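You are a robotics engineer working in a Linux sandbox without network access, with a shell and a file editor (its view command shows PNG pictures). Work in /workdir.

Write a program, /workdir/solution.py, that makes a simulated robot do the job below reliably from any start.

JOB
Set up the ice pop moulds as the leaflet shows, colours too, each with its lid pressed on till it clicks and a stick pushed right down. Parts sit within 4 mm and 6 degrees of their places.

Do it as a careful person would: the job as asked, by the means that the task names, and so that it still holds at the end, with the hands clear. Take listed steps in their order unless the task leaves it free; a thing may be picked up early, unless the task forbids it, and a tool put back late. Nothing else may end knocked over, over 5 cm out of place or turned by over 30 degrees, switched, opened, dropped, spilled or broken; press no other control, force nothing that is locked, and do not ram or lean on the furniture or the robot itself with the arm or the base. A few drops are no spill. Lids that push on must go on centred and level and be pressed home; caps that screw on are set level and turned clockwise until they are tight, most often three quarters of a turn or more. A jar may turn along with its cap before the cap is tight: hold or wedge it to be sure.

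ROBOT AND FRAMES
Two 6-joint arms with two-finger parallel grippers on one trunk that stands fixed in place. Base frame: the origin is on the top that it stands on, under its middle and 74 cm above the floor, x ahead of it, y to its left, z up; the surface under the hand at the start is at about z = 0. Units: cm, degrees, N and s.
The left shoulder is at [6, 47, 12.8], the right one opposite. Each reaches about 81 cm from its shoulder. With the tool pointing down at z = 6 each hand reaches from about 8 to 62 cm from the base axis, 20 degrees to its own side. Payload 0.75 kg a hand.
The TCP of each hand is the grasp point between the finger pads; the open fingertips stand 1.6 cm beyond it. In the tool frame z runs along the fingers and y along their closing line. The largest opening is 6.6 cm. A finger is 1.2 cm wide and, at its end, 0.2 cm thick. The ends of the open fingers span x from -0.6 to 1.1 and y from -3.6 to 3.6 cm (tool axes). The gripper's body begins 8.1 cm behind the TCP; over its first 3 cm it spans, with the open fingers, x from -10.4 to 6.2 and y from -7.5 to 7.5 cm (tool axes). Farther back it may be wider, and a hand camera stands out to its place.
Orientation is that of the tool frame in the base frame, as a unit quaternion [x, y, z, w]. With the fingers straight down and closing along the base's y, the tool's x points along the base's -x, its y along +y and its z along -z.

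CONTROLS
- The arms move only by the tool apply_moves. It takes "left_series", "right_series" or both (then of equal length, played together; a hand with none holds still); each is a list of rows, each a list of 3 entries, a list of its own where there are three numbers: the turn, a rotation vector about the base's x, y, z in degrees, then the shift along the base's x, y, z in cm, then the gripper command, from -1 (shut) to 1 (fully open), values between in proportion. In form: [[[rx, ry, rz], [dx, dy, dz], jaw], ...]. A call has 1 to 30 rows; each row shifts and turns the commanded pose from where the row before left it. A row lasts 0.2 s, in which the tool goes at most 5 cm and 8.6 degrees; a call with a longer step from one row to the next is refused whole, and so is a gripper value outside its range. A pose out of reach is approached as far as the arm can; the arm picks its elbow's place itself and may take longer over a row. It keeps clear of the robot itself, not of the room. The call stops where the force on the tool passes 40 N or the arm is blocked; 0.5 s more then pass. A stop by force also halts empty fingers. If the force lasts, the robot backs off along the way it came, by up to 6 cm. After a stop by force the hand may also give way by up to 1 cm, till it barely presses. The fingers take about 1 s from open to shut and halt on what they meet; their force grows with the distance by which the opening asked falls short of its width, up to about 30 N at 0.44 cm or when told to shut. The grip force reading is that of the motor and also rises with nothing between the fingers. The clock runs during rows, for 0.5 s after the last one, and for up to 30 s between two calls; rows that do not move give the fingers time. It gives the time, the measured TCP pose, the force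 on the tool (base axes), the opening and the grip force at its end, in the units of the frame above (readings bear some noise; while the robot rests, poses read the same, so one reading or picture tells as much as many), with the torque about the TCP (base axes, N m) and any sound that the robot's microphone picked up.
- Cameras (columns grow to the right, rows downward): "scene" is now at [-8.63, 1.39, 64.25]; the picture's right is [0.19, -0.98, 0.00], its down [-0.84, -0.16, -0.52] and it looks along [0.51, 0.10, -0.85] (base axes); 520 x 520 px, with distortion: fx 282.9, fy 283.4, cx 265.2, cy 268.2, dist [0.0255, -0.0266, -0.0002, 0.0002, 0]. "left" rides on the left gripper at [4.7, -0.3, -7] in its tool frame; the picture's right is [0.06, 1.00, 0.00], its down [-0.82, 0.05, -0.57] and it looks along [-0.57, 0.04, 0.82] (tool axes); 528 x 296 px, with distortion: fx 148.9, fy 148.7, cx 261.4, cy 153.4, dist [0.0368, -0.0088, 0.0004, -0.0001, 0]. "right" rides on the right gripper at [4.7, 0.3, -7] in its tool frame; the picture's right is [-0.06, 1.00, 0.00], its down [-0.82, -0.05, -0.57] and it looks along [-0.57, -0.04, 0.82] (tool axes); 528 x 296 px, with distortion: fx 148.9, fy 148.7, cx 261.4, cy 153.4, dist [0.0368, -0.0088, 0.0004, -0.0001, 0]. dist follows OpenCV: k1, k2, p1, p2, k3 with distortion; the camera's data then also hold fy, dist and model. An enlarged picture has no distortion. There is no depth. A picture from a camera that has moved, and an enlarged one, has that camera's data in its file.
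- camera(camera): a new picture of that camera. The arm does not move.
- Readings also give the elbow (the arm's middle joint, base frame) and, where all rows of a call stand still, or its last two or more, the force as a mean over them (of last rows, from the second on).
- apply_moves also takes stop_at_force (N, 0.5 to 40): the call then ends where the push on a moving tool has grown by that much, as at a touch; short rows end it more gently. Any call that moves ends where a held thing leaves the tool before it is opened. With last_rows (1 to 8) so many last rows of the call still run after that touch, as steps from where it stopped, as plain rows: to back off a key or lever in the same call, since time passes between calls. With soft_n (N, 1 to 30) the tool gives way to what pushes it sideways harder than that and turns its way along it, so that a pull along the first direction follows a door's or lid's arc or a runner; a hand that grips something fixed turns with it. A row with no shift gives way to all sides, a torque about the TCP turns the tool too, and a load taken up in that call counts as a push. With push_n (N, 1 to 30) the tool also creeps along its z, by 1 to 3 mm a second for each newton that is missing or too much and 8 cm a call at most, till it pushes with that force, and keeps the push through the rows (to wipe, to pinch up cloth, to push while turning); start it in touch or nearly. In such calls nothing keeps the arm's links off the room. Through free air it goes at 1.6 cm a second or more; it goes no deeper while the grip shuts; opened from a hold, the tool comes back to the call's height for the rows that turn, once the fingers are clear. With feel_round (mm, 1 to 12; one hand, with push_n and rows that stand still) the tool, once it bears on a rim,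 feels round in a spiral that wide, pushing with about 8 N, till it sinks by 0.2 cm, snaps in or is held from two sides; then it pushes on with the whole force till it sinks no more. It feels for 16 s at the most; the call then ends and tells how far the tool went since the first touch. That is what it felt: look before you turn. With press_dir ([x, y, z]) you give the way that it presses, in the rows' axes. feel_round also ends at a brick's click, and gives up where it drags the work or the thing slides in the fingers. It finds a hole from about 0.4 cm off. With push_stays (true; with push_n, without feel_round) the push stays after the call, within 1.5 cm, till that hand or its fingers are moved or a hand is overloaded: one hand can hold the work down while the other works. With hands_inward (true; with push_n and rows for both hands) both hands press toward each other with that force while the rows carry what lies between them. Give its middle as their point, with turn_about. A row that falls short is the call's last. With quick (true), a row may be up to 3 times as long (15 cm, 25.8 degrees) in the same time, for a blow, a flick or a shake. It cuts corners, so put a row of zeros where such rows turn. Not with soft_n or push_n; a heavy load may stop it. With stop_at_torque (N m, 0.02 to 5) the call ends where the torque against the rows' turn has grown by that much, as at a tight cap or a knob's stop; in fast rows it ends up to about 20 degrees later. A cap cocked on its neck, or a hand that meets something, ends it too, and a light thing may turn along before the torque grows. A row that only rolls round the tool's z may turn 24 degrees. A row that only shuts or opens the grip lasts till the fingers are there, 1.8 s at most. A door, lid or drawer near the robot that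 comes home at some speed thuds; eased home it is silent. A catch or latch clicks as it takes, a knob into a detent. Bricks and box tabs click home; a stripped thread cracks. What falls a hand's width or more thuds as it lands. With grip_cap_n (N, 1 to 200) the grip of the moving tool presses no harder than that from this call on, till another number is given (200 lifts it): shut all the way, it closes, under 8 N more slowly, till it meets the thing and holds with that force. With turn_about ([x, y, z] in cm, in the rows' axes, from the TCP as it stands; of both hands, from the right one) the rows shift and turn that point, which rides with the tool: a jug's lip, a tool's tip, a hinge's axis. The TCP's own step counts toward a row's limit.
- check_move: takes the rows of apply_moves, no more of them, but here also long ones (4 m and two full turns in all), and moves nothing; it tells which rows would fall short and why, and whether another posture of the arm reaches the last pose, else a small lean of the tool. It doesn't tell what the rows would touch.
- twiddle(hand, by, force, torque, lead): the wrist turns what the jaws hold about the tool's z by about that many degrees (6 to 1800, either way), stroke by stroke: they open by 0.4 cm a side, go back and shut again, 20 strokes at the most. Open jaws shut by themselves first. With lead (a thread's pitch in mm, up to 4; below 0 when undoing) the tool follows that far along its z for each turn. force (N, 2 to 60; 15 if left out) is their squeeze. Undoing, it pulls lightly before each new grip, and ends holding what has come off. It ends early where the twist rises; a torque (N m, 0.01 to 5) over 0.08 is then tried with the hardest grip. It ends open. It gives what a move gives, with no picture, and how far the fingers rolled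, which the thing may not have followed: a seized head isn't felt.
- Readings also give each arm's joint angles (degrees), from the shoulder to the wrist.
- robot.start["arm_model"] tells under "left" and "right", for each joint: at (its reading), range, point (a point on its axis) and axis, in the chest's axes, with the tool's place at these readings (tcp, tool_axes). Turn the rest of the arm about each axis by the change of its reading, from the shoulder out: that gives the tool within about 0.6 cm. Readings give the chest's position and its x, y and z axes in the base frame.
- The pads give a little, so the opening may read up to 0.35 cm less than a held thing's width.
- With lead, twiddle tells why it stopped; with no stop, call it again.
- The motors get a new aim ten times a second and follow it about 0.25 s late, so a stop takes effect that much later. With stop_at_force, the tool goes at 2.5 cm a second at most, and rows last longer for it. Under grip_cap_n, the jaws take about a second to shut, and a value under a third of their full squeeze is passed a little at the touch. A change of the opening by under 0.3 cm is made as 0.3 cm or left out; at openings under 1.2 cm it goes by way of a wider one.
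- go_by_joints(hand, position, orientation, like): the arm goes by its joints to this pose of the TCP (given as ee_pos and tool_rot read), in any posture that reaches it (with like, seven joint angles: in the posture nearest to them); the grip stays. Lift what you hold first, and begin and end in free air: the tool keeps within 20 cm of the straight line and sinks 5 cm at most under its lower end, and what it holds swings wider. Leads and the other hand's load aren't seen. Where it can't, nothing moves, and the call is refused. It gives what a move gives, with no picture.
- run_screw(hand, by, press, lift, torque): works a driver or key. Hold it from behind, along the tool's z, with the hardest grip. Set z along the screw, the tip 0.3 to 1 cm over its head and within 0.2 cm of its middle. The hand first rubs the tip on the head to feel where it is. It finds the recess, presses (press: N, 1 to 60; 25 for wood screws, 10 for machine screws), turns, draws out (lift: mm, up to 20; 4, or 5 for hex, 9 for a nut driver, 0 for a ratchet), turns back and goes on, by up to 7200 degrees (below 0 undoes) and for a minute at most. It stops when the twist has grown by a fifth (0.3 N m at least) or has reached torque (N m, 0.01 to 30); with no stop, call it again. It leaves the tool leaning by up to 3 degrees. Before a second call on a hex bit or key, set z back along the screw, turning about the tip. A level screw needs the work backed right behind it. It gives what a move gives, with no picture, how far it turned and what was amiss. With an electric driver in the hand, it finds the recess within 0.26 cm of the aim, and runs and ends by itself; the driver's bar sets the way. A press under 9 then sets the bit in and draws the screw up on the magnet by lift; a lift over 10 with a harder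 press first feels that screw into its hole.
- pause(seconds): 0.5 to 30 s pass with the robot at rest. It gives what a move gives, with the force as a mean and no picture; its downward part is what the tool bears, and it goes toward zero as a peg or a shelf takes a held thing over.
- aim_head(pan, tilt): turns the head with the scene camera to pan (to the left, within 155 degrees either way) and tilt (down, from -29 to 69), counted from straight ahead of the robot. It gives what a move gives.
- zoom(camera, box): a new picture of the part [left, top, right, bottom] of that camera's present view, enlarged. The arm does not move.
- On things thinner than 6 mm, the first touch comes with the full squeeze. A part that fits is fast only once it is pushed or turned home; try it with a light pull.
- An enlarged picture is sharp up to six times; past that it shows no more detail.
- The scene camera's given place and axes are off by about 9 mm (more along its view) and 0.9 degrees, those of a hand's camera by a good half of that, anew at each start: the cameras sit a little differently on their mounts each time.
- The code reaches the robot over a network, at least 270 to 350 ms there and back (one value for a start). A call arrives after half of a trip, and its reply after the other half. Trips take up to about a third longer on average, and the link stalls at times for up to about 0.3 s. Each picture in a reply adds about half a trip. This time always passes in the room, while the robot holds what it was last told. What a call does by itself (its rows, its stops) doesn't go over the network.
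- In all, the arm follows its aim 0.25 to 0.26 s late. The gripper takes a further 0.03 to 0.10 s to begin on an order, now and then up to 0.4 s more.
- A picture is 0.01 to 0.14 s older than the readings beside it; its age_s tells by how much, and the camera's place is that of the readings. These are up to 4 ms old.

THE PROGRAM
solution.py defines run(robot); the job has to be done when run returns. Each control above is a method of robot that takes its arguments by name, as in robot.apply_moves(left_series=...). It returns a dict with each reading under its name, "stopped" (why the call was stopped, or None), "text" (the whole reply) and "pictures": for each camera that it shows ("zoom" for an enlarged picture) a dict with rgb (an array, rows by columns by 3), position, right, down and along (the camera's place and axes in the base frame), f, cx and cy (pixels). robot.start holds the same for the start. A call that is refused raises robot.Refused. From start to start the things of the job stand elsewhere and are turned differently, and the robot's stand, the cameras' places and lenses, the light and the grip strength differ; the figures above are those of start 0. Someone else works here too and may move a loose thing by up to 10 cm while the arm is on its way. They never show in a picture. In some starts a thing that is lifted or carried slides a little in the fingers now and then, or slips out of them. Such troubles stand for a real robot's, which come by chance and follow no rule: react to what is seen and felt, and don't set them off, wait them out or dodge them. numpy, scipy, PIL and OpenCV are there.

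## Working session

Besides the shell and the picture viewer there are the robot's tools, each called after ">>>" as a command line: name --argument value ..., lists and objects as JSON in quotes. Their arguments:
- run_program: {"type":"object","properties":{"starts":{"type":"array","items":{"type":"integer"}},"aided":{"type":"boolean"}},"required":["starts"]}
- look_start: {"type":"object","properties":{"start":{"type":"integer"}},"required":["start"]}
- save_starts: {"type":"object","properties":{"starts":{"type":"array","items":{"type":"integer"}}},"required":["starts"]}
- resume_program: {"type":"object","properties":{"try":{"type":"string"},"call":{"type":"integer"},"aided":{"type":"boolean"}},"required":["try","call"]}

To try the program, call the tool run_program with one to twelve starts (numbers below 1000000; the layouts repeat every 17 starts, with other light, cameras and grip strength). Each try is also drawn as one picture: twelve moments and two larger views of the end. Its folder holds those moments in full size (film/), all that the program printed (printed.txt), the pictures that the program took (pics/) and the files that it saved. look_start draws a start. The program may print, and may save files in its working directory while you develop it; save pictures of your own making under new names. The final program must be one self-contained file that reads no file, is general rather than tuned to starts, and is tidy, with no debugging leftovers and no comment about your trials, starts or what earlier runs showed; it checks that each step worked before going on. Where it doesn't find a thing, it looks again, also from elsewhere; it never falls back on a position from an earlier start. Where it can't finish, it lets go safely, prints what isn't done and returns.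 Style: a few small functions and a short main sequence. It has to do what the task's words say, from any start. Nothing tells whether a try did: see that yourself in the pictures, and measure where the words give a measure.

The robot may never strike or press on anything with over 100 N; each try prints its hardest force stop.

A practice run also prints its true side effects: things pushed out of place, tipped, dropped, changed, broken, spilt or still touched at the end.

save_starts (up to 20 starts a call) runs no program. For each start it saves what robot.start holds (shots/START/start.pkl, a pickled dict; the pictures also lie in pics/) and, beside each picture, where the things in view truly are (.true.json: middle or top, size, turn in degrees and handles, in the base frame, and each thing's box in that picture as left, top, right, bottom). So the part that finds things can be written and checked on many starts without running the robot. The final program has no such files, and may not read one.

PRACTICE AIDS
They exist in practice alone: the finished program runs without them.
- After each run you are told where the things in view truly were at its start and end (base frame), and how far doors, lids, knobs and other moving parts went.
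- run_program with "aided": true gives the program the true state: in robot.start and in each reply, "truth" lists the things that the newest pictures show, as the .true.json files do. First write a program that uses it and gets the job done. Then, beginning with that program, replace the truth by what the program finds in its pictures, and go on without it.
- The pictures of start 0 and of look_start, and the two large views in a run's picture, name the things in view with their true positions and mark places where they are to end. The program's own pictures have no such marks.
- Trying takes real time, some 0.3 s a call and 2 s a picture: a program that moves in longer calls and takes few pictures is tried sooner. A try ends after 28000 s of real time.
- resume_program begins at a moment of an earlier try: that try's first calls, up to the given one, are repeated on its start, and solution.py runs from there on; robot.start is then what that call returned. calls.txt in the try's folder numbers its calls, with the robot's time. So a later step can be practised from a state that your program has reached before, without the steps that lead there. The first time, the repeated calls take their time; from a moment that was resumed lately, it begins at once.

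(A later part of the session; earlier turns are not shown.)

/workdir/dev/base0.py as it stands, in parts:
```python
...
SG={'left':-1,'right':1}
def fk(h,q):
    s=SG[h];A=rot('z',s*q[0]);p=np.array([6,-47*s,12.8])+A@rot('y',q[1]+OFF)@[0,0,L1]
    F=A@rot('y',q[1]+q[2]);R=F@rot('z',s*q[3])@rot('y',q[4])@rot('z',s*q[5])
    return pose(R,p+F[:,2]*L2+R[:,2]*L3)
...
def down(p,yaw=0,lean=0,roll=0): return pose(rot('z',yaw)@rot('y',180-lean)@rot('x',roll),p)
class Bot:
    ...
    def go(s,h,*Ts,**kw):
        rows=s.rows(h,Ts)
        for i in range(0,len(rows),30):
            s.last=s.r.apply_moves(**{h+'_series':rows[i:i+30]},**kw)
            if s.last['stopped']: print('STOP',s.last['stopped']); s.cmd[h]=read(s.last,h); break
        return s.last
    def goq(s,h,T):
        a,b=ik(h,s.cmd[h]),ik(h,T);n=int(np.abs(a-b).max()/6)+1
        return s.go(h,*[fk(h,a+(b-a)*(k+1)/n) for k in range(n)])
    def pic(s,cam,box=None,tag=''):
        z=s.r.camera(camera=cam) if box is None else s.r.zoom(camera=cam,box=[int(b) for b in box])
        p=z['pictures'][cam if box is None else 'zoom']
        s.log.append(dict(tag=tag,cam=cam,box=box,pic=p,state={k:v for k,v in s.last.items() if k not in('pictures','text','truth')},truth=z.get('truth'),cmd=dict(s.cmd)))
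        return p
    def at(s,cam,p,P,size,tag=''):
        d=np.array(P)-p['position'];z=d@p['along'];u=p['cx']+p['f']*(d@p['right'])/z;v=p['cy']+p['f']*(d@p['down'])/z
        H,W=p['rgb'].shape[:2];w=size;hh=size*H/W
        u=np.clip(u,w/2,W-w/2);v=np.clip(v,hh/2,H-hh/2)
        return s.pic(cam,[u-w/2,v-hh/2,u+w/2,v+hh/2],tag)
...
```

View /workdir/dev/a.png

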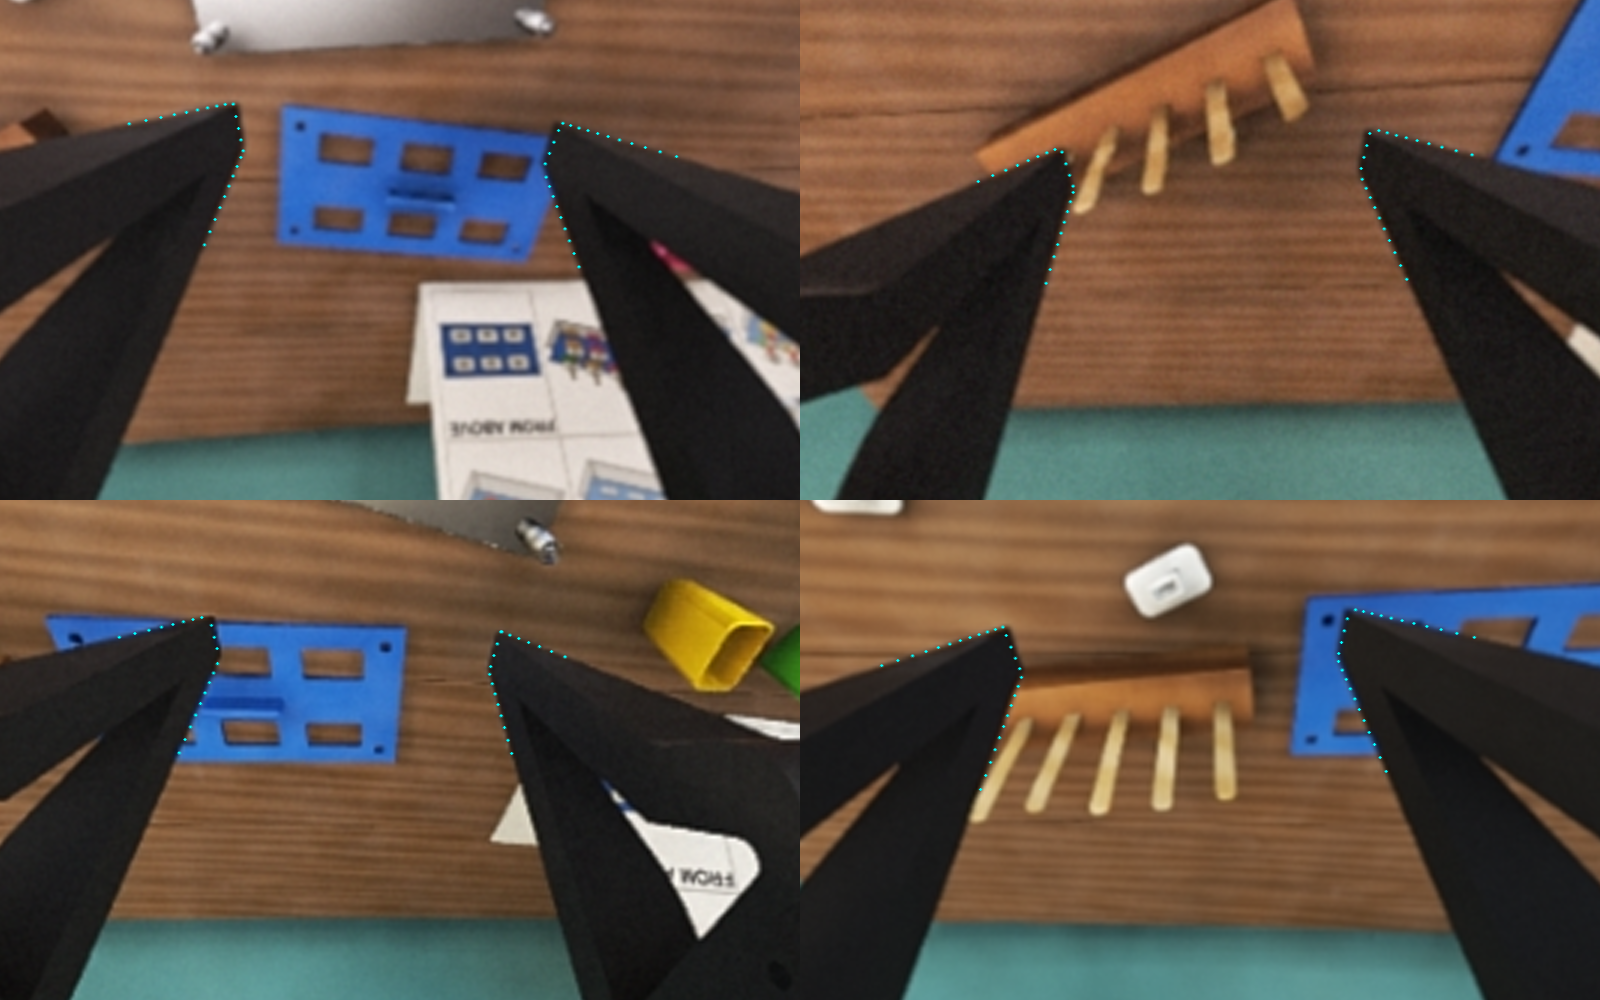

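```bash
mkdir -p /workdir/src; cd /workdir/src; cat > a_geom.py <<'E'
"""Sets up the ice pop moulds: holder on the stand, moulds as the leaflet shows, lids, sticks.

Lengths are in cm and angles in degrees.  Poses are 4x4 matrices in the table's frame.
Things are found by fitting the outlines of their shapes to the pictures.
"""
import itertools

import cv2
import numpy as np
from numpy.linalg import inv, norm
from scipy.ndimage import gaussian_filter1d
from scipy.spatial.transform import Rotation

cv2.setNumThreads(1)


# ---------------------------------------------------------------- geometry

def pose(rotation=np.eye(3), position=(0, 0, 0)):
    T = np.eye(4)
    T[:3, :3], T[:3, 3] = rotation, position
    return T


def shift(x=0, y=0, z=0):
    return pose(position=(x, y, z))


def turn(axis, angle):
    i, j = {"x": (1, 2), "y": (2, 0), "z": (0, 1)}[axis]
    T = np.eye(4)
    T[i, i] = T[j, j] = np.cos(np.radians(angle))
    T[j, i] = np.sin(np.radians(angle))
    T[i, j] = -T[j, i]
    return T


def twist(x):
    """The pose of a shift x[:3] and a rotation vector x[3:]."""
    return pose(Rotation.from_rotvec(x[3:], degrees=True).as_matrix(), x[:3])


def untwist(T):
    return np.r_[T[:3, 3], Rotation.from_matrix(T[:3, :3]).as_rotvec(degrees=True)]


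def gap(A, B):
    """Distance and angle between two poses."""
    x = untwist(inv(A) @ B)
    return norm(x[:3]), norm(x[3:])


def put(T, points):
    return np.asarray(points, float) @ T[:3, :3].T + T[:3, 3]


def unit(v):
    return v / np.maximum(norm(v, axis=-1, keepdims=True), 1e-9)


def ramp(x, zero, one):
    return np.clip((x - zero) / (one - zero), 0, 1)


def heading(T):
    return np.degrees(np.arctan2(T[1, 0], T[0, 0]))


def upright(T, z=0):
    return shift(T[0, 3], T[1, 3], z) @ turn("z", heading(T))


E
cat > b_shapes.py <<'E'
# ---------------------------------------------------------------- shapes

def ring(length, width, radius, z, centre=(0, 0)):
    """The corners of a level rectangle with rounded corners."""
    steps = np.linspace(0, 90, 4) if radius else np.zeros(1)
    t = np.radians(np.add.outer([0, 90, 180, 270], steps).ravel())
    sx, sy = np.repeat([[1, -1, -1, 1], [1, 1, -1, -1]], len(steps), axis=1)
    return np.c_[centre[0] + sx * (length / 2 - radius) + radius * np.cos(t),
                 centre[1] + sy * (width / 2 - radius) + radius * np.sin(t), np.full(len(t), z)]


def prism(length, width, radius, low, high, centre=(0, 0)):
    return np.array([ring(length, width, radius, z, centre) for z in (low, high)])


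def edges_of(solid):
    """The lower, upper and side edges of a solid, each as start, end and the normals of its faces."""
    low, high = solid
    up = np.tile(unit(np.cross(low[1] - low[0], low[2] - low[1])), (len(low), 1))
    side = unit(np.cross(np.roll(low, -1, 0) - low, high - low))
    return [np.stack([low, np.roll(low, -1, 0), side, -up], 1),
            np.stack([high, np.roll(high, -1, 0), side, up], 1),
            np.stack([low, high, side, np.roll(side, 1, 0)], 1)]


class Shape:
    """Convex solids with the origin under their middle, x along their length and z up."""

    def __init__(self, solids, edges=None):
        self.solids = [s.reshape(-1, 3) for s in solids]
        self.edges = np.concatenate(edges or [e for s in solids for e in edges_of(s)])
        self.boxes = np.array([[s.min(0), s.max(0)] for s in self.solids])
        self.corners = np.concatenate(self.solids)
        self.middle = (self.corners.min(0) + self.corners.max(0)) / 2


def holder_shape():
    plate = prism(24, 13, 0, 0, 0.4)
    holes = [prism(4.54, 2.64, 0.3, 0, 0.4, c) for c in SLOTS] + [prism(0.82, 0.82, 0.27, 0, 0.4, c) for c in POSTS]
    rims = [edges_of(h)[1] * np.array([1, 1, -1, 1])[:, None] for h in holes]
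    return Shape([plate, prism(5.6, 0.8, 0, 0.4, 2.4)], [edges_of(plate)[1]] + rims)


def stand_shape():
    plate = prism(24, 13, 0, 0, FLOOR)
    posts = [prism(1.2, 1.2, 0.59, FLOOR, SHOULDER, c) for c in POSTS]
    pins = [prism(0.6, 0.6, 0.29, SHOULDER, 6.1, c) for c in POSTS]
    return Shape([plate] + posts + pins, [edges_of(plate)[1]] + [edges_of(p)[2] for p in posts])


def stick_solid(low, x=0):
    t = np.radians(np.linspace(0, 90, 4))
    end = np.c_[0.15 + 0.35 * np.cos(t), STICK - 0.35 + 0.35 * np.sin(t)]
    foot = [[-0.5, low], [0.5, low]] if low else np.r_[end * [-1, -1], end[::-1] * [1, -1]] + [0, STICK]
    face = np.r_[end, end[::-1] * [-1, 1], foot]
    return np.array([np.c_[face[:, 0] + x, np.full(len(face), y), face[:, 1]] for y in (0.1, -0.1)])


SLOTS = [(x, y) for y in (3.4, -3.4) for x in (-6.8, 0, 6.8)]
POSTS = [(x, y) for y in (5, -5) for x in (-10.6, 10.6)]
RACK_SLOTS = [3.4 * (i - 2.5) for i in range(6)]
FLOOR, SHOULDER, MOULD, STICK, PLUG, RACK_FLOOR = 0.4, 4.8, 7.2, 11.4, 0.7, 0.6
SHEET = turn("x", 60) @ shift(y=15)
SHAPES = {
    "stand": stand_shape(),
    "holder": holder_shape(),
    "mould": Shape([np.array([ring(4.0, 2.15, 0.55, 0), ring(4.5, 2.6, 0.55, MOULD)])]),
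    "lid": Shape([prism(4.7, 2.9, 0.64, PLUG, PLUG + 0.2),
                  np.array([ring(2.05, 1.3, 0.15, PLUG + 0.2), ring(1.9, 1.15, 0.15, 2.1)])]),
    "stick": Shape([stick_solid(0)]),
    "row": Shape([stick_solid(2.4, x) + [0, 0, RACK_FLOOR] for x in RACK_SLOTS]),
    "rack": Shape([prism(21, 5, 0, 0, 3)]),
    "leaflet": Shape([put(SHEET, prism(42, 30, 0, -0.05, 0.05))]),
}


class Part:
    def __init__(self, kind, colour, T):
        self.kind, self.colour, self.T, self.shape = kind, colour, T, SHAPES[kind]
        self.placed = False

    def at(self, T):
        return Part(self.kind, self.colour, T)

    @property
    def middle(self):
        return put(self.T, self.shape.middle)

    def __str__(self):
        return f"{self.colour} {self.kind}"


E
cat > c_vision.py <<'E'
# ---------------------------------------------------------------- pictures

HUES = {"blue": (215, 16, 32, 0.25, 0.5), "pink": (341, 12, 26, 0.3, 0.5), "green": (110, 28, 55, 0.25, 0.5),
        "yellow": (46, 9, 18, 0.6, 0.78), "wood": (39, 6, 13, 0.2, 0.35), "brown": (22, 12, 18, 0.25, 0.35)}


def likeness(rgb, colour):
    """How well each pixel has the colour, from 0 to 1."""
    h, s, v = cv2.split(cv2.cvtColor(rgb / 255, cv2.COLOR_RGB2HSV))
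    if colour in ("white", "steel"):
        return ramp(s, 0.38, 0.22) * ramp(v, 0.14, 0.26)
    if colour == "black":
        return ramp(v, 0.3, 0.17) * ramp(s * v, 0.09, 0.05)
    hue, near, far, pale, full = HUES[colour]
    match = ramp(abs((h - hue + 180) % 360 - 180), far, near) * ramp(s, pale, full) * ramp(v, 0.04, 0.12)
    return match * ramp(s, 0.85, 0.72) if colour == "wood" else match


def white_balance(rgb):
    """The gains that give the table top its usual tint."""
    rgb = rgb.astype(np.float32)
    top = np.median(rgb[likeness(rgb, "brown") > 0.5], axis=0)
    gains = np.array([1.46, 1, 0.72]) * top[1] / top
    return np.clip(np.nan_to_num(gains, nan=1), 0.85, 1.15).astype(np.float32)


class View:
    """A picture with its lens and the pose T of its camera."""

    def __init__(self, picture, gains):
        self.rgb = picture["rgb"] * gains
        self.size = np.array(self.rgb.shape[1::-1])
        self.focal = np.array([picture["f"], picture.get("fy", picture["f"])])
        self.centre = np.array([picture["cx"], picture["cy"]])
        self.dist = picture.get("dist", np.zeros(5))
        u, _, v = np.linalg.svd(np.array([picture["right"], picture["down"], picture["along"]]).T)
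        self.T = pose(u @ v, picture["position"])

    def pixels(self, points):
        Q = put(inv(self.T), points)
        x = Q[..., :2] / np.maximum(Q[..., 2:], 0.1)
        r2 = np.minimum((x * x).sum(-1, keepdims=True), 5)
        k1, k2, p1, p2 = self.dist[:4]
        x = x * (1 + k1 * r2 + k2 * r2 * r2 + 2 * (x @ [p2, p1])[..., None]) + r2 * [p2, p1]
        return x * self.focal + self.centre

    def ground(self, pixel, z):
        """The point at height z that the pixel shows."""
        x = (np.asarray(pixel) - self.centre) / self.focal
        r2 = x @ x
        ray = self.T[:3, :3] @ np.r_[x / (1 + self.dist[0] * r2 + self.dist[1] * r2 * r2), 1]
        return self.T[:3, 3] + ray * (z - self.T[2, 3]) / min(ray[2], -0.02)

    def shows(self, pixels, border=4):
        return (pixels > border).all(-1) & (pixels < self.size - 1 - border).all(-1)

    def paint(self, part, image, value, scale=1, origin=0):
        for solid in part.shape.solids:
            points = ((self.pixels(put(part.T, solid)) + 0.5) * scale - 0.5 - origin) * 16
            cv2.fillConvexPoly(image, cv2.convexHull(np.clip(points, -1e5, 1e5).astype(np.int32)), value, shift=4)
        return image


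def hidden(eye, points, others):
    """Which points lie behind or in one of the other parts."""
    blocked = np.zeros(len(points), bool)
    for other in others:
        back = inv(other.T)
        start, rays = put(back, eye), put(back, points) - put(back, eye)
        t = (other.shape.boxes + [[-0.1], [0.1]] - start)[:, :, None] / (rays + 1e-9)
        enter, leave = t.min(1).max(-1), t.max(1).min(-1)
        blocked |= ((enter < leave) & (leave > 0) & (enter < 1 - 0.45 / norm(rays, axis=1))).any(0)
    return blocked


def outline(view, part, others=(), count=260):
    """Visible points of the part's silhouette, with their pixels and outward directions in the picture."""
    A, B = put(part.T, part.shape.edges[:, 0]), put(part.T, part.shape.edges[:, 1])
    N1, N2 = part.shape.edges[:, 2] @ part.T[:3, :3].T, part.shape.edges[:, 3] @ part.T[:3, :3].T
    eye, along = view.T[:3, 3], view.T[:3, 2]
    keep = (((eye - A) * N1).sum(1) * ((eye - A) * N2).sum(1) < 0) & (np.maximum(A @ along, B @ along) > eye @ along + 1)
    A, B, N = A[keep], B[keep], (N1 + N2)[keep]
    lengths = np.minimum(norm(view.pixels(A) - view.pixels(B), axis=1), 800)
    ends = np.cumsum(lengths)
    t = np.arange(1, lengths.sum(), max(2.5, lengths.sum() / count))
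    i = np.searchsorted(ends, t)
    P = B[i] + (A[i] - B[i]) * ((ends[i] - t) / lengths[i])[:, None]
    out = unit(np.cross(P - eye, B[i] - A[i]))
    out *= np.sign((out * N[i]).sum(1))[:, None]
    u = view.pixels(P)
    d = unit(view.pixels(P + 0.01 * unit(B[i] - A[i])) - u)[:, ::-1] * [1, -1]
    d *= np.sign((d * (view.pixels(P + 0.01 * out) - u)).sum(1))[:, None]
    keep = view.shows(u) & ((P - eye) @ along > 1)
    keep[keep] = ~hidden(eye, P[keep], [o for o in others if o is not part])
    return P[keep], u[keep], d[keep]


def find_edges(view, u, d, colour, reach):
    """Offsets along d at which the colour ends; where that was found; where the robot is not in the way."""
    t = np.arange(-reach - 4, reach + 5)
    line, across = u[:, None] + d[:, None] * t[:, None], d[:, None, ::-1] * [1.2, -1.2]
    profile = sum(cv2.remap(view.rgb, (line + k * across).astype(np.float32), None, cv2.INTER_LINEAR,
                            borderMode=cv2.BORDER_REPLICATE) for k in (-1, 0, 1)) / 3
    like, dark = likeness(profile, colour), likeness(profile, "black") * (colour != "black")
    slope = norm(gaussian_filter1d(profile, 0.9, axis=1, order=1), axis=2)
    inside = np.maximum(like[:, 1:-7], (like[:, :-8] + like[:, 2:-6]) / 2)
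    contrast = np.clip(inside - (like[:, 6:-2] + like[:, 7:-1] + like[:, 8:]) / 3, 0, 1)
    before, peak, after = slope[:, 3:-5], slope[:, 4:-4], slope[:, 5:-3]
    score = contrast * np.sqrt(peak) * (peak >= before) * (peak > after) * (1 - 0.3 * (t[4:-4] / reach) ** 2)
    i, j = np.arange(len(u)), score.argmax(1)
    fine = (after - before)[i, j] / (2 * (2 * peak - before - after)[i, j] + 1e-6)
    found = (score[i, j] > 0) & (contrast[i, j] > 0.25) & (peak[i, j] > 2) & (dark[i, j + 8] < 0.6)
    free = np.maximum(dark[:, reach], dark[:, reach + 8]) < 0.6
    return t[4:-4][j] + np.clip(fine, -0.5, 0.5), found, free


def fit(views, parts, pivot, sigma, reaches, others=()):
    """The motion of the parts, about the pivot and of about the size sigma, that lays their outlines
    on the pictures; the share of the outline that then lies on an edge; the number of such points."""
    x, sigma, share, count = np.zeros(6), np.array(sigma) + 1e-6, 0, 0
    for reach in reaches:
        frame = pivot @ twist(x)
        moved = [p.at(frame @ inv(pivot) @ p.T) for p in parts]
        around = [o for o in others if o not in parts] + moved
        rows, offsets, visible = [np.zeros((0, 6))], [np.zeros(0)], 0
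        for view, part in itertools.product(views, moved):
            P, u, d = outline(view, part, around)
            if len(P):
                offset, found, free = find_edges(view, u, d, part.colour, reach)
                visible += (free | found).sum()
                P, u, d, axes = P[found], u[found], d[found], frame[:3, :3].T[:, None]
                steps = np.r_[axes + 0 * P, np.radians(np.cross(axes, P - frame[:3, 3]))]
                rows.append(((view.pixels(P + 1e-3 * steps) - u) * d).sum(-1).T * 1e3)
                offsets.append(offset[found])
        J, offset, step = np.concatenate(rows), np.concatenate(offsets), np.zeros(6)
        for scale in reach * np.array([0.6, 0.35, 0.2, 0.15, 0.15]):
            weight = (1 + ((offset - J @ step) / scale) ** 2) ** -2 / max(2, reach) ** 2
            step = np.linalg.solve(J.T * weight @ J + np.diag(sigma ** -2), J.T * weight @ offset - x / sigma ** 2)
        x = untwist(twist(x) @ twist(step))
        count = (abs(offset - J @ step) < 1.2).sum()
        share = count / max(visible, 1)
    return pivot @ twist(x) @ inv(pivot), share, count


def scan(view, candidates, radius, taken=()):
    """Slides each candidate's silhouette over the picture; gives them, shifted, the best match first."""
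    outer = np.ptp(view.pixels(put(candidates[0].T, candidates[0].shape.corners)), axis=0).max()
    scale = min(1, (160 if candidates[0].kind == "row" else 50) / outer)
    like = likeness(view.rgb, candidates[0].colour)
    gain = 2 * like - 1 + 0.6 * (1 - like) * likeness(view.rgb, "black")
    for part in taken:
        view.paint(part, gain, -0.3)
    pad, r = 400, int(radius * scale) + 1
    gain = np.pad(cv2.resize(gain, None, fx=scale, fy=scale, interpolation=cv2.INTER_AREA), pad, constant_values=-0.3)
    ranked = []
    for part in candidates:
        u = view.pixels(put(part.T, part.shape.corners)) * scale
        low, high = np.floor(u.min(0)).astype(int) - 3, np.ceil(u.max(0)).astype(int) + 3
        if min(low) - r < -pad or (high + r + pad > gain.shape[::-1]).any():
            continue
        mask = view.paint(part, np.zeros((high - low)[::-1], np.float32), 1, scale, low)
        mask -= 0.4 * (cv2.dilate(mask, np.ones((5, 5))) - mask)
        window = gain[pad + low[1] - r:pad + high[1] + r, pad + low[0] - r:pad + high[0] + r]
        _, best, _, where = cv2.minMaxLoc(cv2.matchTemplate(window, mask, cv2.TM_CCORR))
        middle = view.ground(view.pixels(part.middle) + (np.array(where) - r) / scale, part.middle[2])
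        ranked.append((best, part.at(shift(*middle - part.middle) @ part.T)))
    return [part for _, part in sorted(ranked, key=lambda item: -item[0])]


def blobs(mask, least):
    """The middles and extents of the mask's patches, the largest first."""
    _, _, stats, middles = cv2.connectedComponentsWithStats(mask.astype(np.uint8))
    order = 1 + np.argsort(-stats[1:, 4])
    return [(middles[i], stats[i, :4]) for i in order if stats[i, 4] >= least]


E
cat > d_cell.py <<'E'
# ---------------------------------------------------------------- the table and what is on it

FLAT = [1, 1, 0, 0, 0, 6]
FREE = [1, 1, 1, 3, 3, 3]


class Cell:
    """The robot's link, its latest readings, and the parts that are known."""

    def __init__(self, robot):
        self.robot, self.readings, self.parts = robot, robot.start, []
        self.gains = {name: white_balance(p["rgb"]) for name, p in robot.start["pictures"].items()}
        self.scene_error = np.eye(4)

    def all(self, kind, placed=None):
        return [p for p in self.parts if p.kind == kind and placed in (None, p.placed)]

    def one(self, kind):
        return self.all(kind)[0]

    def picture(self, camera):
        return View(self.robot.camera(camera=camera)["pictures"][camera], self.gains[camera])

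    def scene(self):
        view = self.picture("scene")
        view.T = view.T @ self.scene_error
        return view

    def zoom(self, camera, whole, points, margin=6):
        """An enlarged picture of the points, from where the whole one was taken."""
        u = whole.pixels(points)
        low, high = np.maximum(u.min(0) - margin, 0), np.minimum(u.max(0) + margin, whole.size)
        half = whole.size / 2 * np.clip(((high - low) / whole.size).max(), 1 / 6, 1)
        middle = np.clip((low + high) / 2, half, whole.size - half)
        box = [int(v) for v in np.r_[middle - half, middle + half]]
        view = View(self.robot.zoom(camera=camera, box=box)["pictures"]["zoom"], self.gains[camera])
        view.T = whole.T
        return view


def resting(kind, colour, middle):
    """The ways in which a part can rest on the table with its middle over the given point."""
    step = 15 if kind in ("mould", "lid") else 6
    turns = range(-150, -29, step) if kind == "leaflet" else range(0, 180, step)
    parts = [Part(kind, colour, turn("z", angle)) for angle in turns]
    return [p.at(shift(*(middle - p.middle)[:2]) @ p.T) for p in parts]


def identify(cell, whole, kind, colour, pixel, extent):
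    """The part that a patch of its colour in the scene picture shows, or None."""
    guesses = resting(kind, colour, whole.ground(pixel, SHAPES[kind].middle[2]))
    view = cell.zoom("scene", whole, np.concatenate([put(g.T, g.shape.corners) for g in guesses]))
    radius = 0.4 * max(extent[2:]) * view.focal[0] / whole.focal[0]
    best, most = None, 0
    for guess in scan(view, guesses, radius, cell.parts)[:3]:
        motion, share, count = fit([view], [guess], guess.T, FLAT if cell.all("holder") else FREE,
                                   (14, 9, 5, 3, 3), cell.parts)
        if share > 0.5 and count > max(most, 50):
            best, most = guess.at(motion @ guess.T), count
            best.share = share
    return best


def search(cell, whole, kind, colour, number):
    """Looks for parts of a kind among the unexplained patches of their colour, till there are enough."""
    mask = (likeness(whole.rgb, colour) > 0.5).astype(np.uint8)
    if kind in ("row", "leaflet"):
        mask = cv2.morphologyEx(mask, cv2.MORPH_CLOSE, np.ones((13, 13) if kind == "row" else (5, 5)))
    if kind == "lid":
        mask &= whole.rgb.min(2) > 95
    for _ in range(number + 8):
        if sum(p.colour == colour for p in cell.all(kind)) >= number:
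            return
        known = np.zeros_like(mask)
        for part in cell.parts:
            whole.paint(part, known, 1)
        mask &= 1 - cv2.dilate(known, np.ones((5, 5)))
        ranked = []
        for pixel, extent in blobs(cv2.morphologyEx(mask, cv2.MORPH_OPEN, np.ones((3, 3))), 25):
            point = whole.ground(pixel, SHAPES[kind].middle[2])
            sample = whole.paint(resting(kind, colour, point)[5], np.zeros_like(mask), 1)
            size = max(extent[2:]) / max(*cv2.boundingRect(sample)[2:], 1)
            if -12 < point[0] < 90 and abs(point[1]) < 80 and norm(point[:2]) > 6 and 0.4 < size < 2.6:
                ranked.append((abs(np.log(size)), pixel, extent))
        if not ranked:
            return
        _, pixel, (left, top, width, height) = min(ranked, key=lambda item: item[0])
        part = identify(cell, whole, kind, colour, pixel, (left, top, width, height))
        if part:
            cell.parts.append(part)
        else:
            mask[top:top + height, left:left + width] = 0


E
cd ../dev; cat > dbg.py <<'E'
# ---------------------------------------------------------------- development only
import pickle, time, os
np.set_printoptions(precision=2, suppress=True, linewidth=200)
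class Spy:
    def __init__(s, robot):
        s.r, s.start, s.Refused, s.log, s.tag, s.state, s.n = robot, robot.start, robot.Refused, [], '', robot.start, 0
    def __getattr__(s, name):
        def call(**kw):
            z = getattr(s.r, name)(**kw); s.n += 1
            if 'time' in z: s.state = z
            if z.get('truth'): s.truth = z['truth']
            if name in ('camera', 'zoom'):
                s.log.append(dict(n=s.n, tag=s.tag, cam=kw['camera'], box=kw.get('box'), pic=list(z['pictures'].values())[0], truth=z.get('truth'),
                    state={k: v for k, v in s.state.items() if k not in ('pictures', 'text', 'truth', 'arm_model')}))
            return z
        return call
    def save(s): pickle.dump(s.log, open('log.pkl', 'wb'))
def draw(view, parts, others=(), sc=1, col=(0,255,255)):
    im = cv2.resize(np.clip(view.rgb,0,255).astype(np.uint8), None, fx=sc, fy=sc, interpolation=cv2.INTER_CUBIC)
    for p in parts:
        for x, y in outline(view, p, others, 150)[1]:
            cv2.circle(im, (int(round(((x+.5)*sc-.5)*16)), int(round(((y+.5)*sc-.5)*16))), 10, col, -1, cv2.LINE_AA, 4)
    return im
E
sed -n '/^L1,L2/,$p' base0.py | sed 's/rot(/rot3(/g' > b0.py; sed -i "1i Ro=Rotation\ndef rot3(ax,deg): return turn(ax,deg)[:3,:3]" b0.py
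cat > e3.py <<'E'
def run(robot):
    robot=Spy(robot); b=Bot(robot); cell=Cell(robot); t0=time.process_time()
    try:
        for h in SG: b.goq(h,fk(h,[60,0,85,0,95,60]))
        for h in SG: b.goq(h,fk(h,[168,5,80,0,95,60]))
        robot.tag='survey'
        whole=cell.scene(); search(cell,whole,'holder','blue',1)
        ho=cell.one('holder'); fix=upright(ho.T)@inv(ho.T); cell.scene_error=inv(whole.T)@fix@whole.T; whole.T=fix@whole.T; ho.T=upright(ho.T)
        print('scene error',untwist(cell.scene_error))
        for k,c,n in (('leaflet','white',1),('stand','steel',1),('mould','pink',2),('mould','green',2),('mould','yellow',2),('row','wood',1),('lid','white',6)):
            search(cell,whole,k,c,n)
        for p in cell.parts: print(p,p.T[:3,3],round(heading(p.T),1),round(p.share,2))
        print('cpu',time.process_time()-t0,'calls',robot.n)
        cv2.imwrite('survey.png',draw(whole,cell.parts,cell.parts,2)[:,:,::-1])
        pickle.dump([(p.kind,p.colour,p.T) for p in cell.parts],open('parts.pkl','wb'))
        for h in SG:
            s=SG[h]
            b.goq(h,fk(h,[60,0,85,0,95,60]))
            robot.tag='cal'
            for (x,y,z),yaw,lean in (((30,12,18),0,0),((30,12,18),45,0),((30,12,18),90,0),((30,12,18),130,0),((30,12,18),45,0),((36,5,17),45,25),((36,5,17),45,0),((36,5,17),0,20),((36,5,17),90,20),((25,28,17),20,0),((25,28,17),100,-15),((25,28,17),100,15),((20,0,17),70,0),((20,0,17),0,0),((20,0,17),-40,0),((20,0,17),70,25)):
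                b.goq(h,down([x,-s*y,z],s*yaw,lean)); cell.picture(h); robot.log[-1]['cmd']=b.cmd[h]
            robot.tag='fing'
            b.goq(h,down([10,-s*20,20],s*60,0))
            for j in (1,0,-.6):
                b.jaw[h]=j; b.go(h,b.cmd[h]); robot.zoom(camera=h,box=[160,70,368,187])
            b.jaw[h]=1; b.goq(h,fk(h,[110,5,80,0,95,60]))
    finally: robot.save()
E
cat > build.sh <<'E'
#!/bin/bash
# build.sh extra...: all of src plus development files
cd /workdir; cat src/*.py > dev/sol.py; for f in "$@"; do cat dev/$f >> dev/sol.py; done; cp dev/sol.py solution.py; python3 -m py_compile solution.py && wc -l solution.py
E
chmod +x build.sh; ./build.sh dbg.py b0.py e3.py
```

```text
532 solution.py
```

>>> run_program --starts '[0,6,13,15,16]'

```text
start 0: the program ran to its end; ended at 162 s after 107 calls; force stops 0; side effects: none; picture: runs/008_start0/film.png
truly, at the start (base frame, cm): ice pop mould stand middle [25.3, 9.3, 3.1], turned -88.0 degrees; mould holder middle [44.2, 13.5, 1.2], turned -98.0 degrees; pink ice pop mould middle [26.5, 52.2, 3.6], turned -77.0 degrees; yellow ice pop mould middle [10.5, 16.1, 3.6], turned 154.0 degrees; green ice pop mould middle [13.6, 24.5, 3.6], turned 94.0 degrees; green ice pop mould middle [20.3, 39.3, 3.6], turned -44.0 degrees; pink ice pop mould middle [46.8, 34.3, 3.6], turned 71.0 degrees; yellow ice pop mould middle [24.6, 26.2, 3.6], turned 37.0 degrees; ice pop stick middle [39.1, -15.6, 6.3], turned -67.0 degrees; ice pop stick middle [40.7, -18.6, 6.3], turned -67.0 degrees; ice pop stick middle [42.0, -21.7, 6.3], turned -67.0 degrees; ice pop stick middle [43.1, -25.0, 6.3], turned -67.0 degrees; ice pop stick middle [44.7, -28.0, 6.3], turned -67.0 degrees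; ice pop stick middle [46.0, -31.1, 6.3], turned -67.0 degrees; mould lid middle [17.6, -9.1, 1.1], turned 109.0 degrees; mould lid middle [12.7, -17.8, 1.1], turned -112.0 degrees
truly, at the end (base frame, cm): ice pop mould stand middle [25.3, 9.3, 3.1], turned -88.0 degrees; mould holder middle [44.2, 13.5, 1.2], turned -98.0 degrees; pink ice pop mould middle [26.5, 52.2, 3.6], turned -77.0 degrees; yellow ice pop mould middle [10.5, 16.1, 3.6], turned 154.0 degrees; green ice pop mould middle [13.6, 24.5, 3.6], turned 94.0 degrees; green ice pop mould middle [20.3, 39.3, 3.6], turned -44.0 degrees; pink ice pop mould middle [46.8, 34.3, 3.6], turned 71.0 degrees; yellow ice pop mould middle [24.6, 26.2, 3.6], turned 37.0 degrees; ice pop stick middle [39.1, -15.6, 6.3], turned -67.0 degrees; ice pop stick middle [40.7, -18.6, 6.3], turned -67.0 degrees; ice pop stick middle [42.0, -21.7, 6.3], turned -67.0 degrees; ice pop stick middle [43.1, -25.0, 6.3], turned -67.0 degrees; ice pop stick middle [44.7, -28.0, 6.3], turned -67.0 degrees; ice pop stick middle [46.0, -31.1, 6.3], turned -67.0 degrees; mould lid middle [17.6, -9.1, 1.1], turned 109.0 degrees; mould lid middle [12.7, -17.8, 1.1], turned -112.0 degrees
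scene error [-0.24  0.83  0.24  0.52  0.19 -0.11]
blue holder [43.41 13.92  0.  ] 82.1 0.99
white leaflet [55.33 36.55 -0.  ] -92.9 0.65
steel stand [24.63  9.77 -0.  ] 92.5 0.64
pink mould [25.54 52.5   0.  ] 99.2 0.68
pink mould [45.82 34.69 -0.  ] 69.8 0.85
green mould [12.76 24.87 -0.  ] 90.9 0.65
green mould [19.42 39.64 -0.  ] 136.6 0.69
yellow mould [23.98 26.64  0.  ] 32.2 0.6
yellow mould [ 9.72 16.61 -0.  ] 150.3 0.63
white lid [ 30.4  -22.54   0.  ] 65.6 0.51
cpu 1.399108395 calls 25

start 6: the program ran to its end; ended at 158 s after 104 calls; force stops 0; side effects: none; picture: runs/008_start6/film.png
truly, at the start (base frame, cm): ice pop mould stand middle [29.9, 18.8, 3.1], turned -131.0 degrees; mould holder middle [57.4, 9.2, 1.2], turned -10.0 degrees; pink ice pop mould middle [18.1, 65.8, 3.6], turned 25.0 degrees; yellow ice pop mould middle [23.8, 42.0, 3.6], turned 97.0 degrees; green ice pop mould middle [30.6, 43.8, 3.6], turned 126.0 degrees; green ice pop mould middle [37.7, 44.3, 3.6], turned -162.0 degrees; pink ice pop mould middle [31.9, 50.4, 3.6], turned -83.0 degrees; yellow ice pop mould middle [39.6, 37.6, 3.6], turned -10.0 degrees; ice pop stick middle [51.8, -4.5, 6.3], turned -96.0 degrees; ice pop stick middle [51.7, -7.9, 6.3], turned -96.0 degrees; ice pop stick middle [51.3, -11.2, 6.3], turned -96.0 degrees; ice pop stick middle [50.7, -14.6, 6.3], turned -96.0 degrees; ice pop stick middle [50.6, -18.0, 6.3], turned -96.0 degrees; ice pop stick middle [50.2, -21.4, 6.3], turned -96.0 degrees; mould lid middle [14.7, -5.5, 1.1], turned -108.0 degrees; mould lid middle [20.8, -9.5, 1.1], turned -116.0 degrees
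truly, at the end (base frame, cm): ice pop mould stand middle [29.9, 18.8, 3.1], turned -131.0 degrees; mould holder middle [57.4, 9.2, 1.2], turned -10.0 degrees; pink ice pop mould middle [18.1, 65.8, 3.6], turned 25.0 degrees; yellow ice pop mould middle [23.8, 42.0, 3.6], turned 97.0 degrees; green ice pop mould middle [30.6, 43.8, 3.6], turned 126.0 degrees; green ice pop mould middle [37.7, 44.3, 3.6], turned -162.0 degrees; pink ice pop mould middle [31.9, 50.4, 3.6], turned -83.0 degrees; yellow ice pop mould middle [39.6, 37.6, 3.6], turned -10.0 degrees; ice pop stick middle [51.8, -4.5, 6.3], turned -96.0 degrees; ice pop stick middle [51.7, -7.9, 6.3], turned -96.0 degrees; ice pop stick middle [51.3, -11.2, 6.3], turned -96.0 degrees; ice pop stick middle [50.7, -14.6, 6.3], turned -96.0 degrees; ice pop stick middle [50.6, -18.0, 6.3], turned -96.0 degrees; ice pop stick middle [50.2, -21.4, 6.3], turned -96.0 degrees; mould lid middle [14.7, -5.5, 1.1], turned -108.0 degrees; mould lid middle [20.8, -9.5, 1.1], turned -116.0 degrees
scene error [-0.35  0.84 -0.66  0.94  0.26 -0.16]
blue holder [56.12  8.51  0.  ] 169.6 0.95
white leaflet [51.03 45.84  0.  ] -72.6 0.77
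steel stand [28.84 18.37  0.  ] 48.7 0.58
pink mould [17.38 64.99 -0.  ] 28.6 0.68
green mould [29.54 43.11 -0.  ] 125.2 0.72
green mould [36.66 43.47 -0.  ] 18.6 0.73
yellow mould [38.42 36.85  0.  ] -6.8 0.8
yellow mould [22.82 41.33  0.  ] 92.5 0.71
wood row [ 49.68 -13.45  -0.  ] 84.7 0.83
cpu 1.1347774480000001 calls 22

start 13: the program ran to its end; ended at 163 s after 104 calls; force stops 0; side effects: none; picture: runs/008_start13/film.png
truly, at the start (base frame, cm): ice pop mould stand middle [21.3, 5.0, 3.1], turned -90.0 degrees; mould holder middle [45.1, -0.1, 1.2], turned 38.0 degrees; pink ice pop mould middle [0.1, 27.3, 3.6], turned 121.0 degrees; yellow ice pop mould middle [1.7, 13.9, 3.6], turned -11.0 degrees; green ice pop mould middle [7.0, 26.7, 3.6], turned -23.0 degrees; green ice pop mould middle [36.8, 17.0, 3.6], turned 129.0 degrees; pink ice pop mould middle [23.0, 38.9, 3.6], turned -156.0 degrees; yellow ice pop mould middle [23.9, 28.7, 3.6], turned 119.0 degrees; ice pop stick middle [42.8, -17.9, 6.3], turned -114.0 degrees; ice pop stick middle [41.6, -21.1, 6.3], turned -114.0 degrees; ice pop stick middle [40.2, -24.2, 6.3], turned -114.0 degrees; ice pop stick middle [38.6, -27.2, 6.3], turned -114.0 degrees; ice pop stick middle [37.4, -30.4, 6.3], turned -114.0 degrees; ice pop stick middle [36.0, -33.5, 6.3], turned -114.0 degrees; mould lid middle [5.7, -10.8, 1.1], turned 135.0 degrees; mould lid middle [23.1, -17.5, 1.1], turned -92.0 degrees
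truly, at the end (base frame, cm): ice pop mould stand middle [21.3, 5.0, 3.1], turned -90.0 degrees; mould holder middle [45.1, -0.1, 1.2], turned 38.0 degrees; yellow ice pop mould middle [1.7, 13.9, 3.6], turned -11.0 degrees; green ice pop mould middle [7.0, 26.7, 3.6], turned -23.0 degrees; green ice pop mould middle [36.8, 17.0, 3.6], turned 129.0 degrees; pink ice pop mould middle [23.0, 38.9, 3.6], turned -156.0 degrees; yellow ice pop mould middle [23.9, 28.7, 3.6], turned 119.0 degrees; ice pop stick middle [42.8, -17.9, 6.3], turned -114.0 degrees; ice pop stick middle [41.6, -21.1, 6.3], turned -114.0 degrees; ice pop stick middle [40.2, -24.2, 6.3], turned -114.0 degrees; ice pop stick middle [38.6, -27.2, 6.3], turned -114.0 degrees; ice pop stick middle [37.4, -30.4, 6.3], turned -114.0 degrees; ice pop stick middle [36.0, -33.5, 6.3], turned -114.0 degrees; mould lid middle [5.7, -10.8, 1.1], turned 135.0 degrees; mould lid middle [23.1, -17.5, 1.1], turned -92.0 degrees; mould lid middle [11.4, -31.9, 1.1], turned 29.0 degrees
scene error [ 0.9  -0.53  0.76 -0.74 -0.74  0.36]
blue holder [45.33 -0.47  0.  ] 38.7 0.96
steel stand [21.63  4.48  0.  ] 90.6 0.73
pink mould [ 0.04 26.68 -0.  ] 121.7 0.7
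pink mould [22.95 38.44 -0.  ] 25.0 0.75
green mould [36.94 16.63 -0.  ] 134.4 0.71
green mould [ 7.02 26.12  0.  ] 161.6 0.56
yellow mould [23.92 28.19 -0.  ] 119.8 0.84
yellow mould [ 1.82 13.15  0.  ] -8.8 0.72
cpu 1.097155893 calls 22

start 15: the program ran to its end; ended at 159 s after 103 calls; force stops 0; side effects: none; picture: runs/008_start15/film.png
truly, at the start (base frame, cm): ice pop mould stand middle [23.0, 13.3, 3.1], turned -174.0 degrees; mould holder middle [48.5, 13.3, 1.2], turned -85.0 degrees; pink ice pop mould middle [23.3, 50.1, 3.6], turned -123.0 degrees; yellow ice pop mould middle [23.5, 27.8, 3.6], turned -62.0 degrees; green ice pop mould middle [24.2, 35.2, 3.6], turned 73.0 degrees; green ice pop mould middle [37.5, 41.0, 3.6], turned -24.0 degrees; pink ice pop mould middle [29.1, 53.5, 3.6], turned -82.0 degrees; yellow ice pop mould middle [39.7, 31.3, 3.6], turned 84.0 degrees; ice pop stick middle [46.8, -4.0, 6.3], turned -86.0 degrees; ice pop stick middle [47.3, -7.4, 6.3], turned -86.0 degrees; ice pop stick middle [47.5, -10.8, 6.3], turned -86.0 degrees; ice pop stick middle [47.5, -14.2, 6.3], turned -86.0 degrees; ice pop stick middle [47.9, -17.6, 6.3], turned -86.0 degrees; ice pop stick middle [48.2, -21.0, 6.3], turned -86.0 degrees; mould lid middle [24.1, -3.5, 1.1], turned 167.0 degrees; mould lid middle [39.9, -18.6, 1.1], turned -75.0 degrees
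truly, at the end (base frame, cm): ice pop mould stand middle [23.0, 13.3, 3.1], turned -174.0 degrees; mould holder middle [48.5, 13.3, 1.2], turned -85.0 degrees; pink ice pop mould middle [23.3, 50.1, 3.6], turned -123.0 degrees; yellow ice pop mould middle [23.5, 27.8, 3.6], turned -62.0 degrees; green ice pop mould middle [24.2, 35.2, 3.6], turned 73.0 degrees; green ice pop mould middle [37.5, 41.0, 3.6], turned -24.0 degrees; pink ice pop mould middle [29.1, 53.5, 3.6], turned -82.0 degrees; yellow ice pop mould middle [39.7, 31.3, 3.6], turned 84.0 degrees; ice pop stick middle [46.8, -4.0, 6.3], turned -86.0 degrees; ice pop stick middle [47.3, -7.4, 6.3], turned -86.0 degrees; ice pop stick middle [47.5, -10.8, 6.3], turned -86.0 degrees; ice pop stick middle [47.5, -14.2, 6.3], turned -86.0 degrees; ice pop stick middle [47.9, -17.6, 6.3], turned -86.0 degrees; ice pop stick middle [48.2, -21.0, 6.3], turned -86.0 degrees; mould lid middle [24.1, -3.5, 1.1], turned 167.0 degrees; mould lid middle [39.9, -18.6, 1.1], turned -75.0 degrees
scene error [-0.59 -0.39  0.13 -0.36  0.47 -0.25]
blue holder [49.05 14.81  0.  ] 95.2 0.98
white leaflet [55.61 58.82  0.  ] -109.9 0.57
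steel stand [23.68 14.72 -0.  ] 6.3 0.7
pink mould [29.35 54.88  0.  ] 95.2 0.58
pink mould [23.71 51.64 -0.  ] 59.7 0.66
green mould [37.92 42.54 -0.  ] 149.1 0.66
green mould [24.62 36.51 -0.  ] 72.1 0.69
yellow mould [23.96 29.14 -0.  ] 119.1 0.84
yellow mould [40.3  32.91 -0.  ] 84.7 0.8
white lid [ 40.63 -17.09   0.  ] 105.4 0.57
cpu 1.0080437560000002 calls 21

start 16: the program crashed; ended at 0 s after 0 calls; force stops 0; side effects: none; picture: runs/008_start16/film.png
truly, at the start (base frame, cm): ice pop mould stand middle [23.3, -2.7, 3.1], turned -6.0 degrees; mould holder middle [55.5, -20.7, 1.2], turned -60.0 degrees; pink ice pop mould middle [20.3, 17.7, 3.6], turned 163.0 degrees; yellow ice pop mould middle [33.2, 9.0, 3.6], turned -20.0 degrees; green ice pop mould middle [29.9, 14.9, 3.6], turned 163.0 degrees; green ice pop mould middle [43.1, 10.1, 3.6], turned 89.0 degrees; pink ice pop mould middle [31.2, 23.2, 3.6], turned 8.0 degrees; yellow ice pop mould middle [36.8, -14.2, 3.6], turned -3.0 degrees; ice pop stick middle [49.9, -38.6, 6.3], turned -81.0 degrees; ice pop stick middle [50.7, -41.9, 6.3], turned -81.0 degrees; ice pop stick middle [51.2, -45.2, 6.3], turned -81.0 degrees; ice pop stick middle [51.5, -48.6, 6.3], turned -81.0 degrees; ice pop stick middle [52.3, -52.0, 6.3], turned -81.0 degrees; ice pop stick middle [52.9, -55.3, 6.3], turned -81.0 degrees; mould lid middle [35.7, -28.0, 1.1], turned -108.0 degrees; mould lid middle [29.8, -46.3, 1.1], turned -62.0 degrees
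truly, at the end (base frame, cm): ice pop mould stand middle [23.3, -2.7, 3.1], turned -6.0 degrees; mould holder middle [55.5, -20.7, 1.2], turned -60.0 degrees; pink ice pop mould middle [20.3, 17.7, 3.6], turned 163.0 degrees; yellow ice pop mould middle [33.2, 9.0, 3.6], turned -20.0 degrees; green ice pop mould middle [29.9, 14.9, 3.6], turned 163.0 degrees; green ice pop mould middle [43.1, 10.1, 3.6], turned 89.0 degrees; pink ice pop mould middle [31.2, 23.2, 3.6], turned 8.0 degrees; yellow ice pop mould middle [36.8, -14.2, 3.6], turned -3.0 degrees; ice pop stick middle [49.9, -38.6, 6.3], turned -81.0 degrees; ice pop stick middle [50.7, -41.9, 6.3], turned -81.0 degrees; ice pop stick middle [51.2, -45.2, 6.3], turned -81.0 degrees; ice pop stick middle [51.5, -48.6, 6.3], turned -81.0 degrees; ice pop stick middle [52.3, -52.0, 6.3], turned -81.0 degrees; ice pop stick middle [52.9, -55.3, 6.3], turned -81.0 degrees; mould lid middle [35.7, -28.0, 1.1], turned -108.0 degrees; mould lid middle [29.8, -46.3, 1.1], turned -62.0 degrees
Traceback (most recent call last):
  File "solution.py", line 509, in run
    for h in SG: b.goq(h,fk(h,[60,0,85,0,95,60]))
                 ~~~~~^^^^^^^^^^^^^^^^^^^^^^^^^^^
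  File "solution.py", line 493, in goq
    a,b=ik(h,s.cmd[h]),ik(h,T);n=int(np.abs(a-b).max()/6)+1
                                            ~^~
TypeError: unsupported operand type(s) for -: 'NoneType' and 'float'
```

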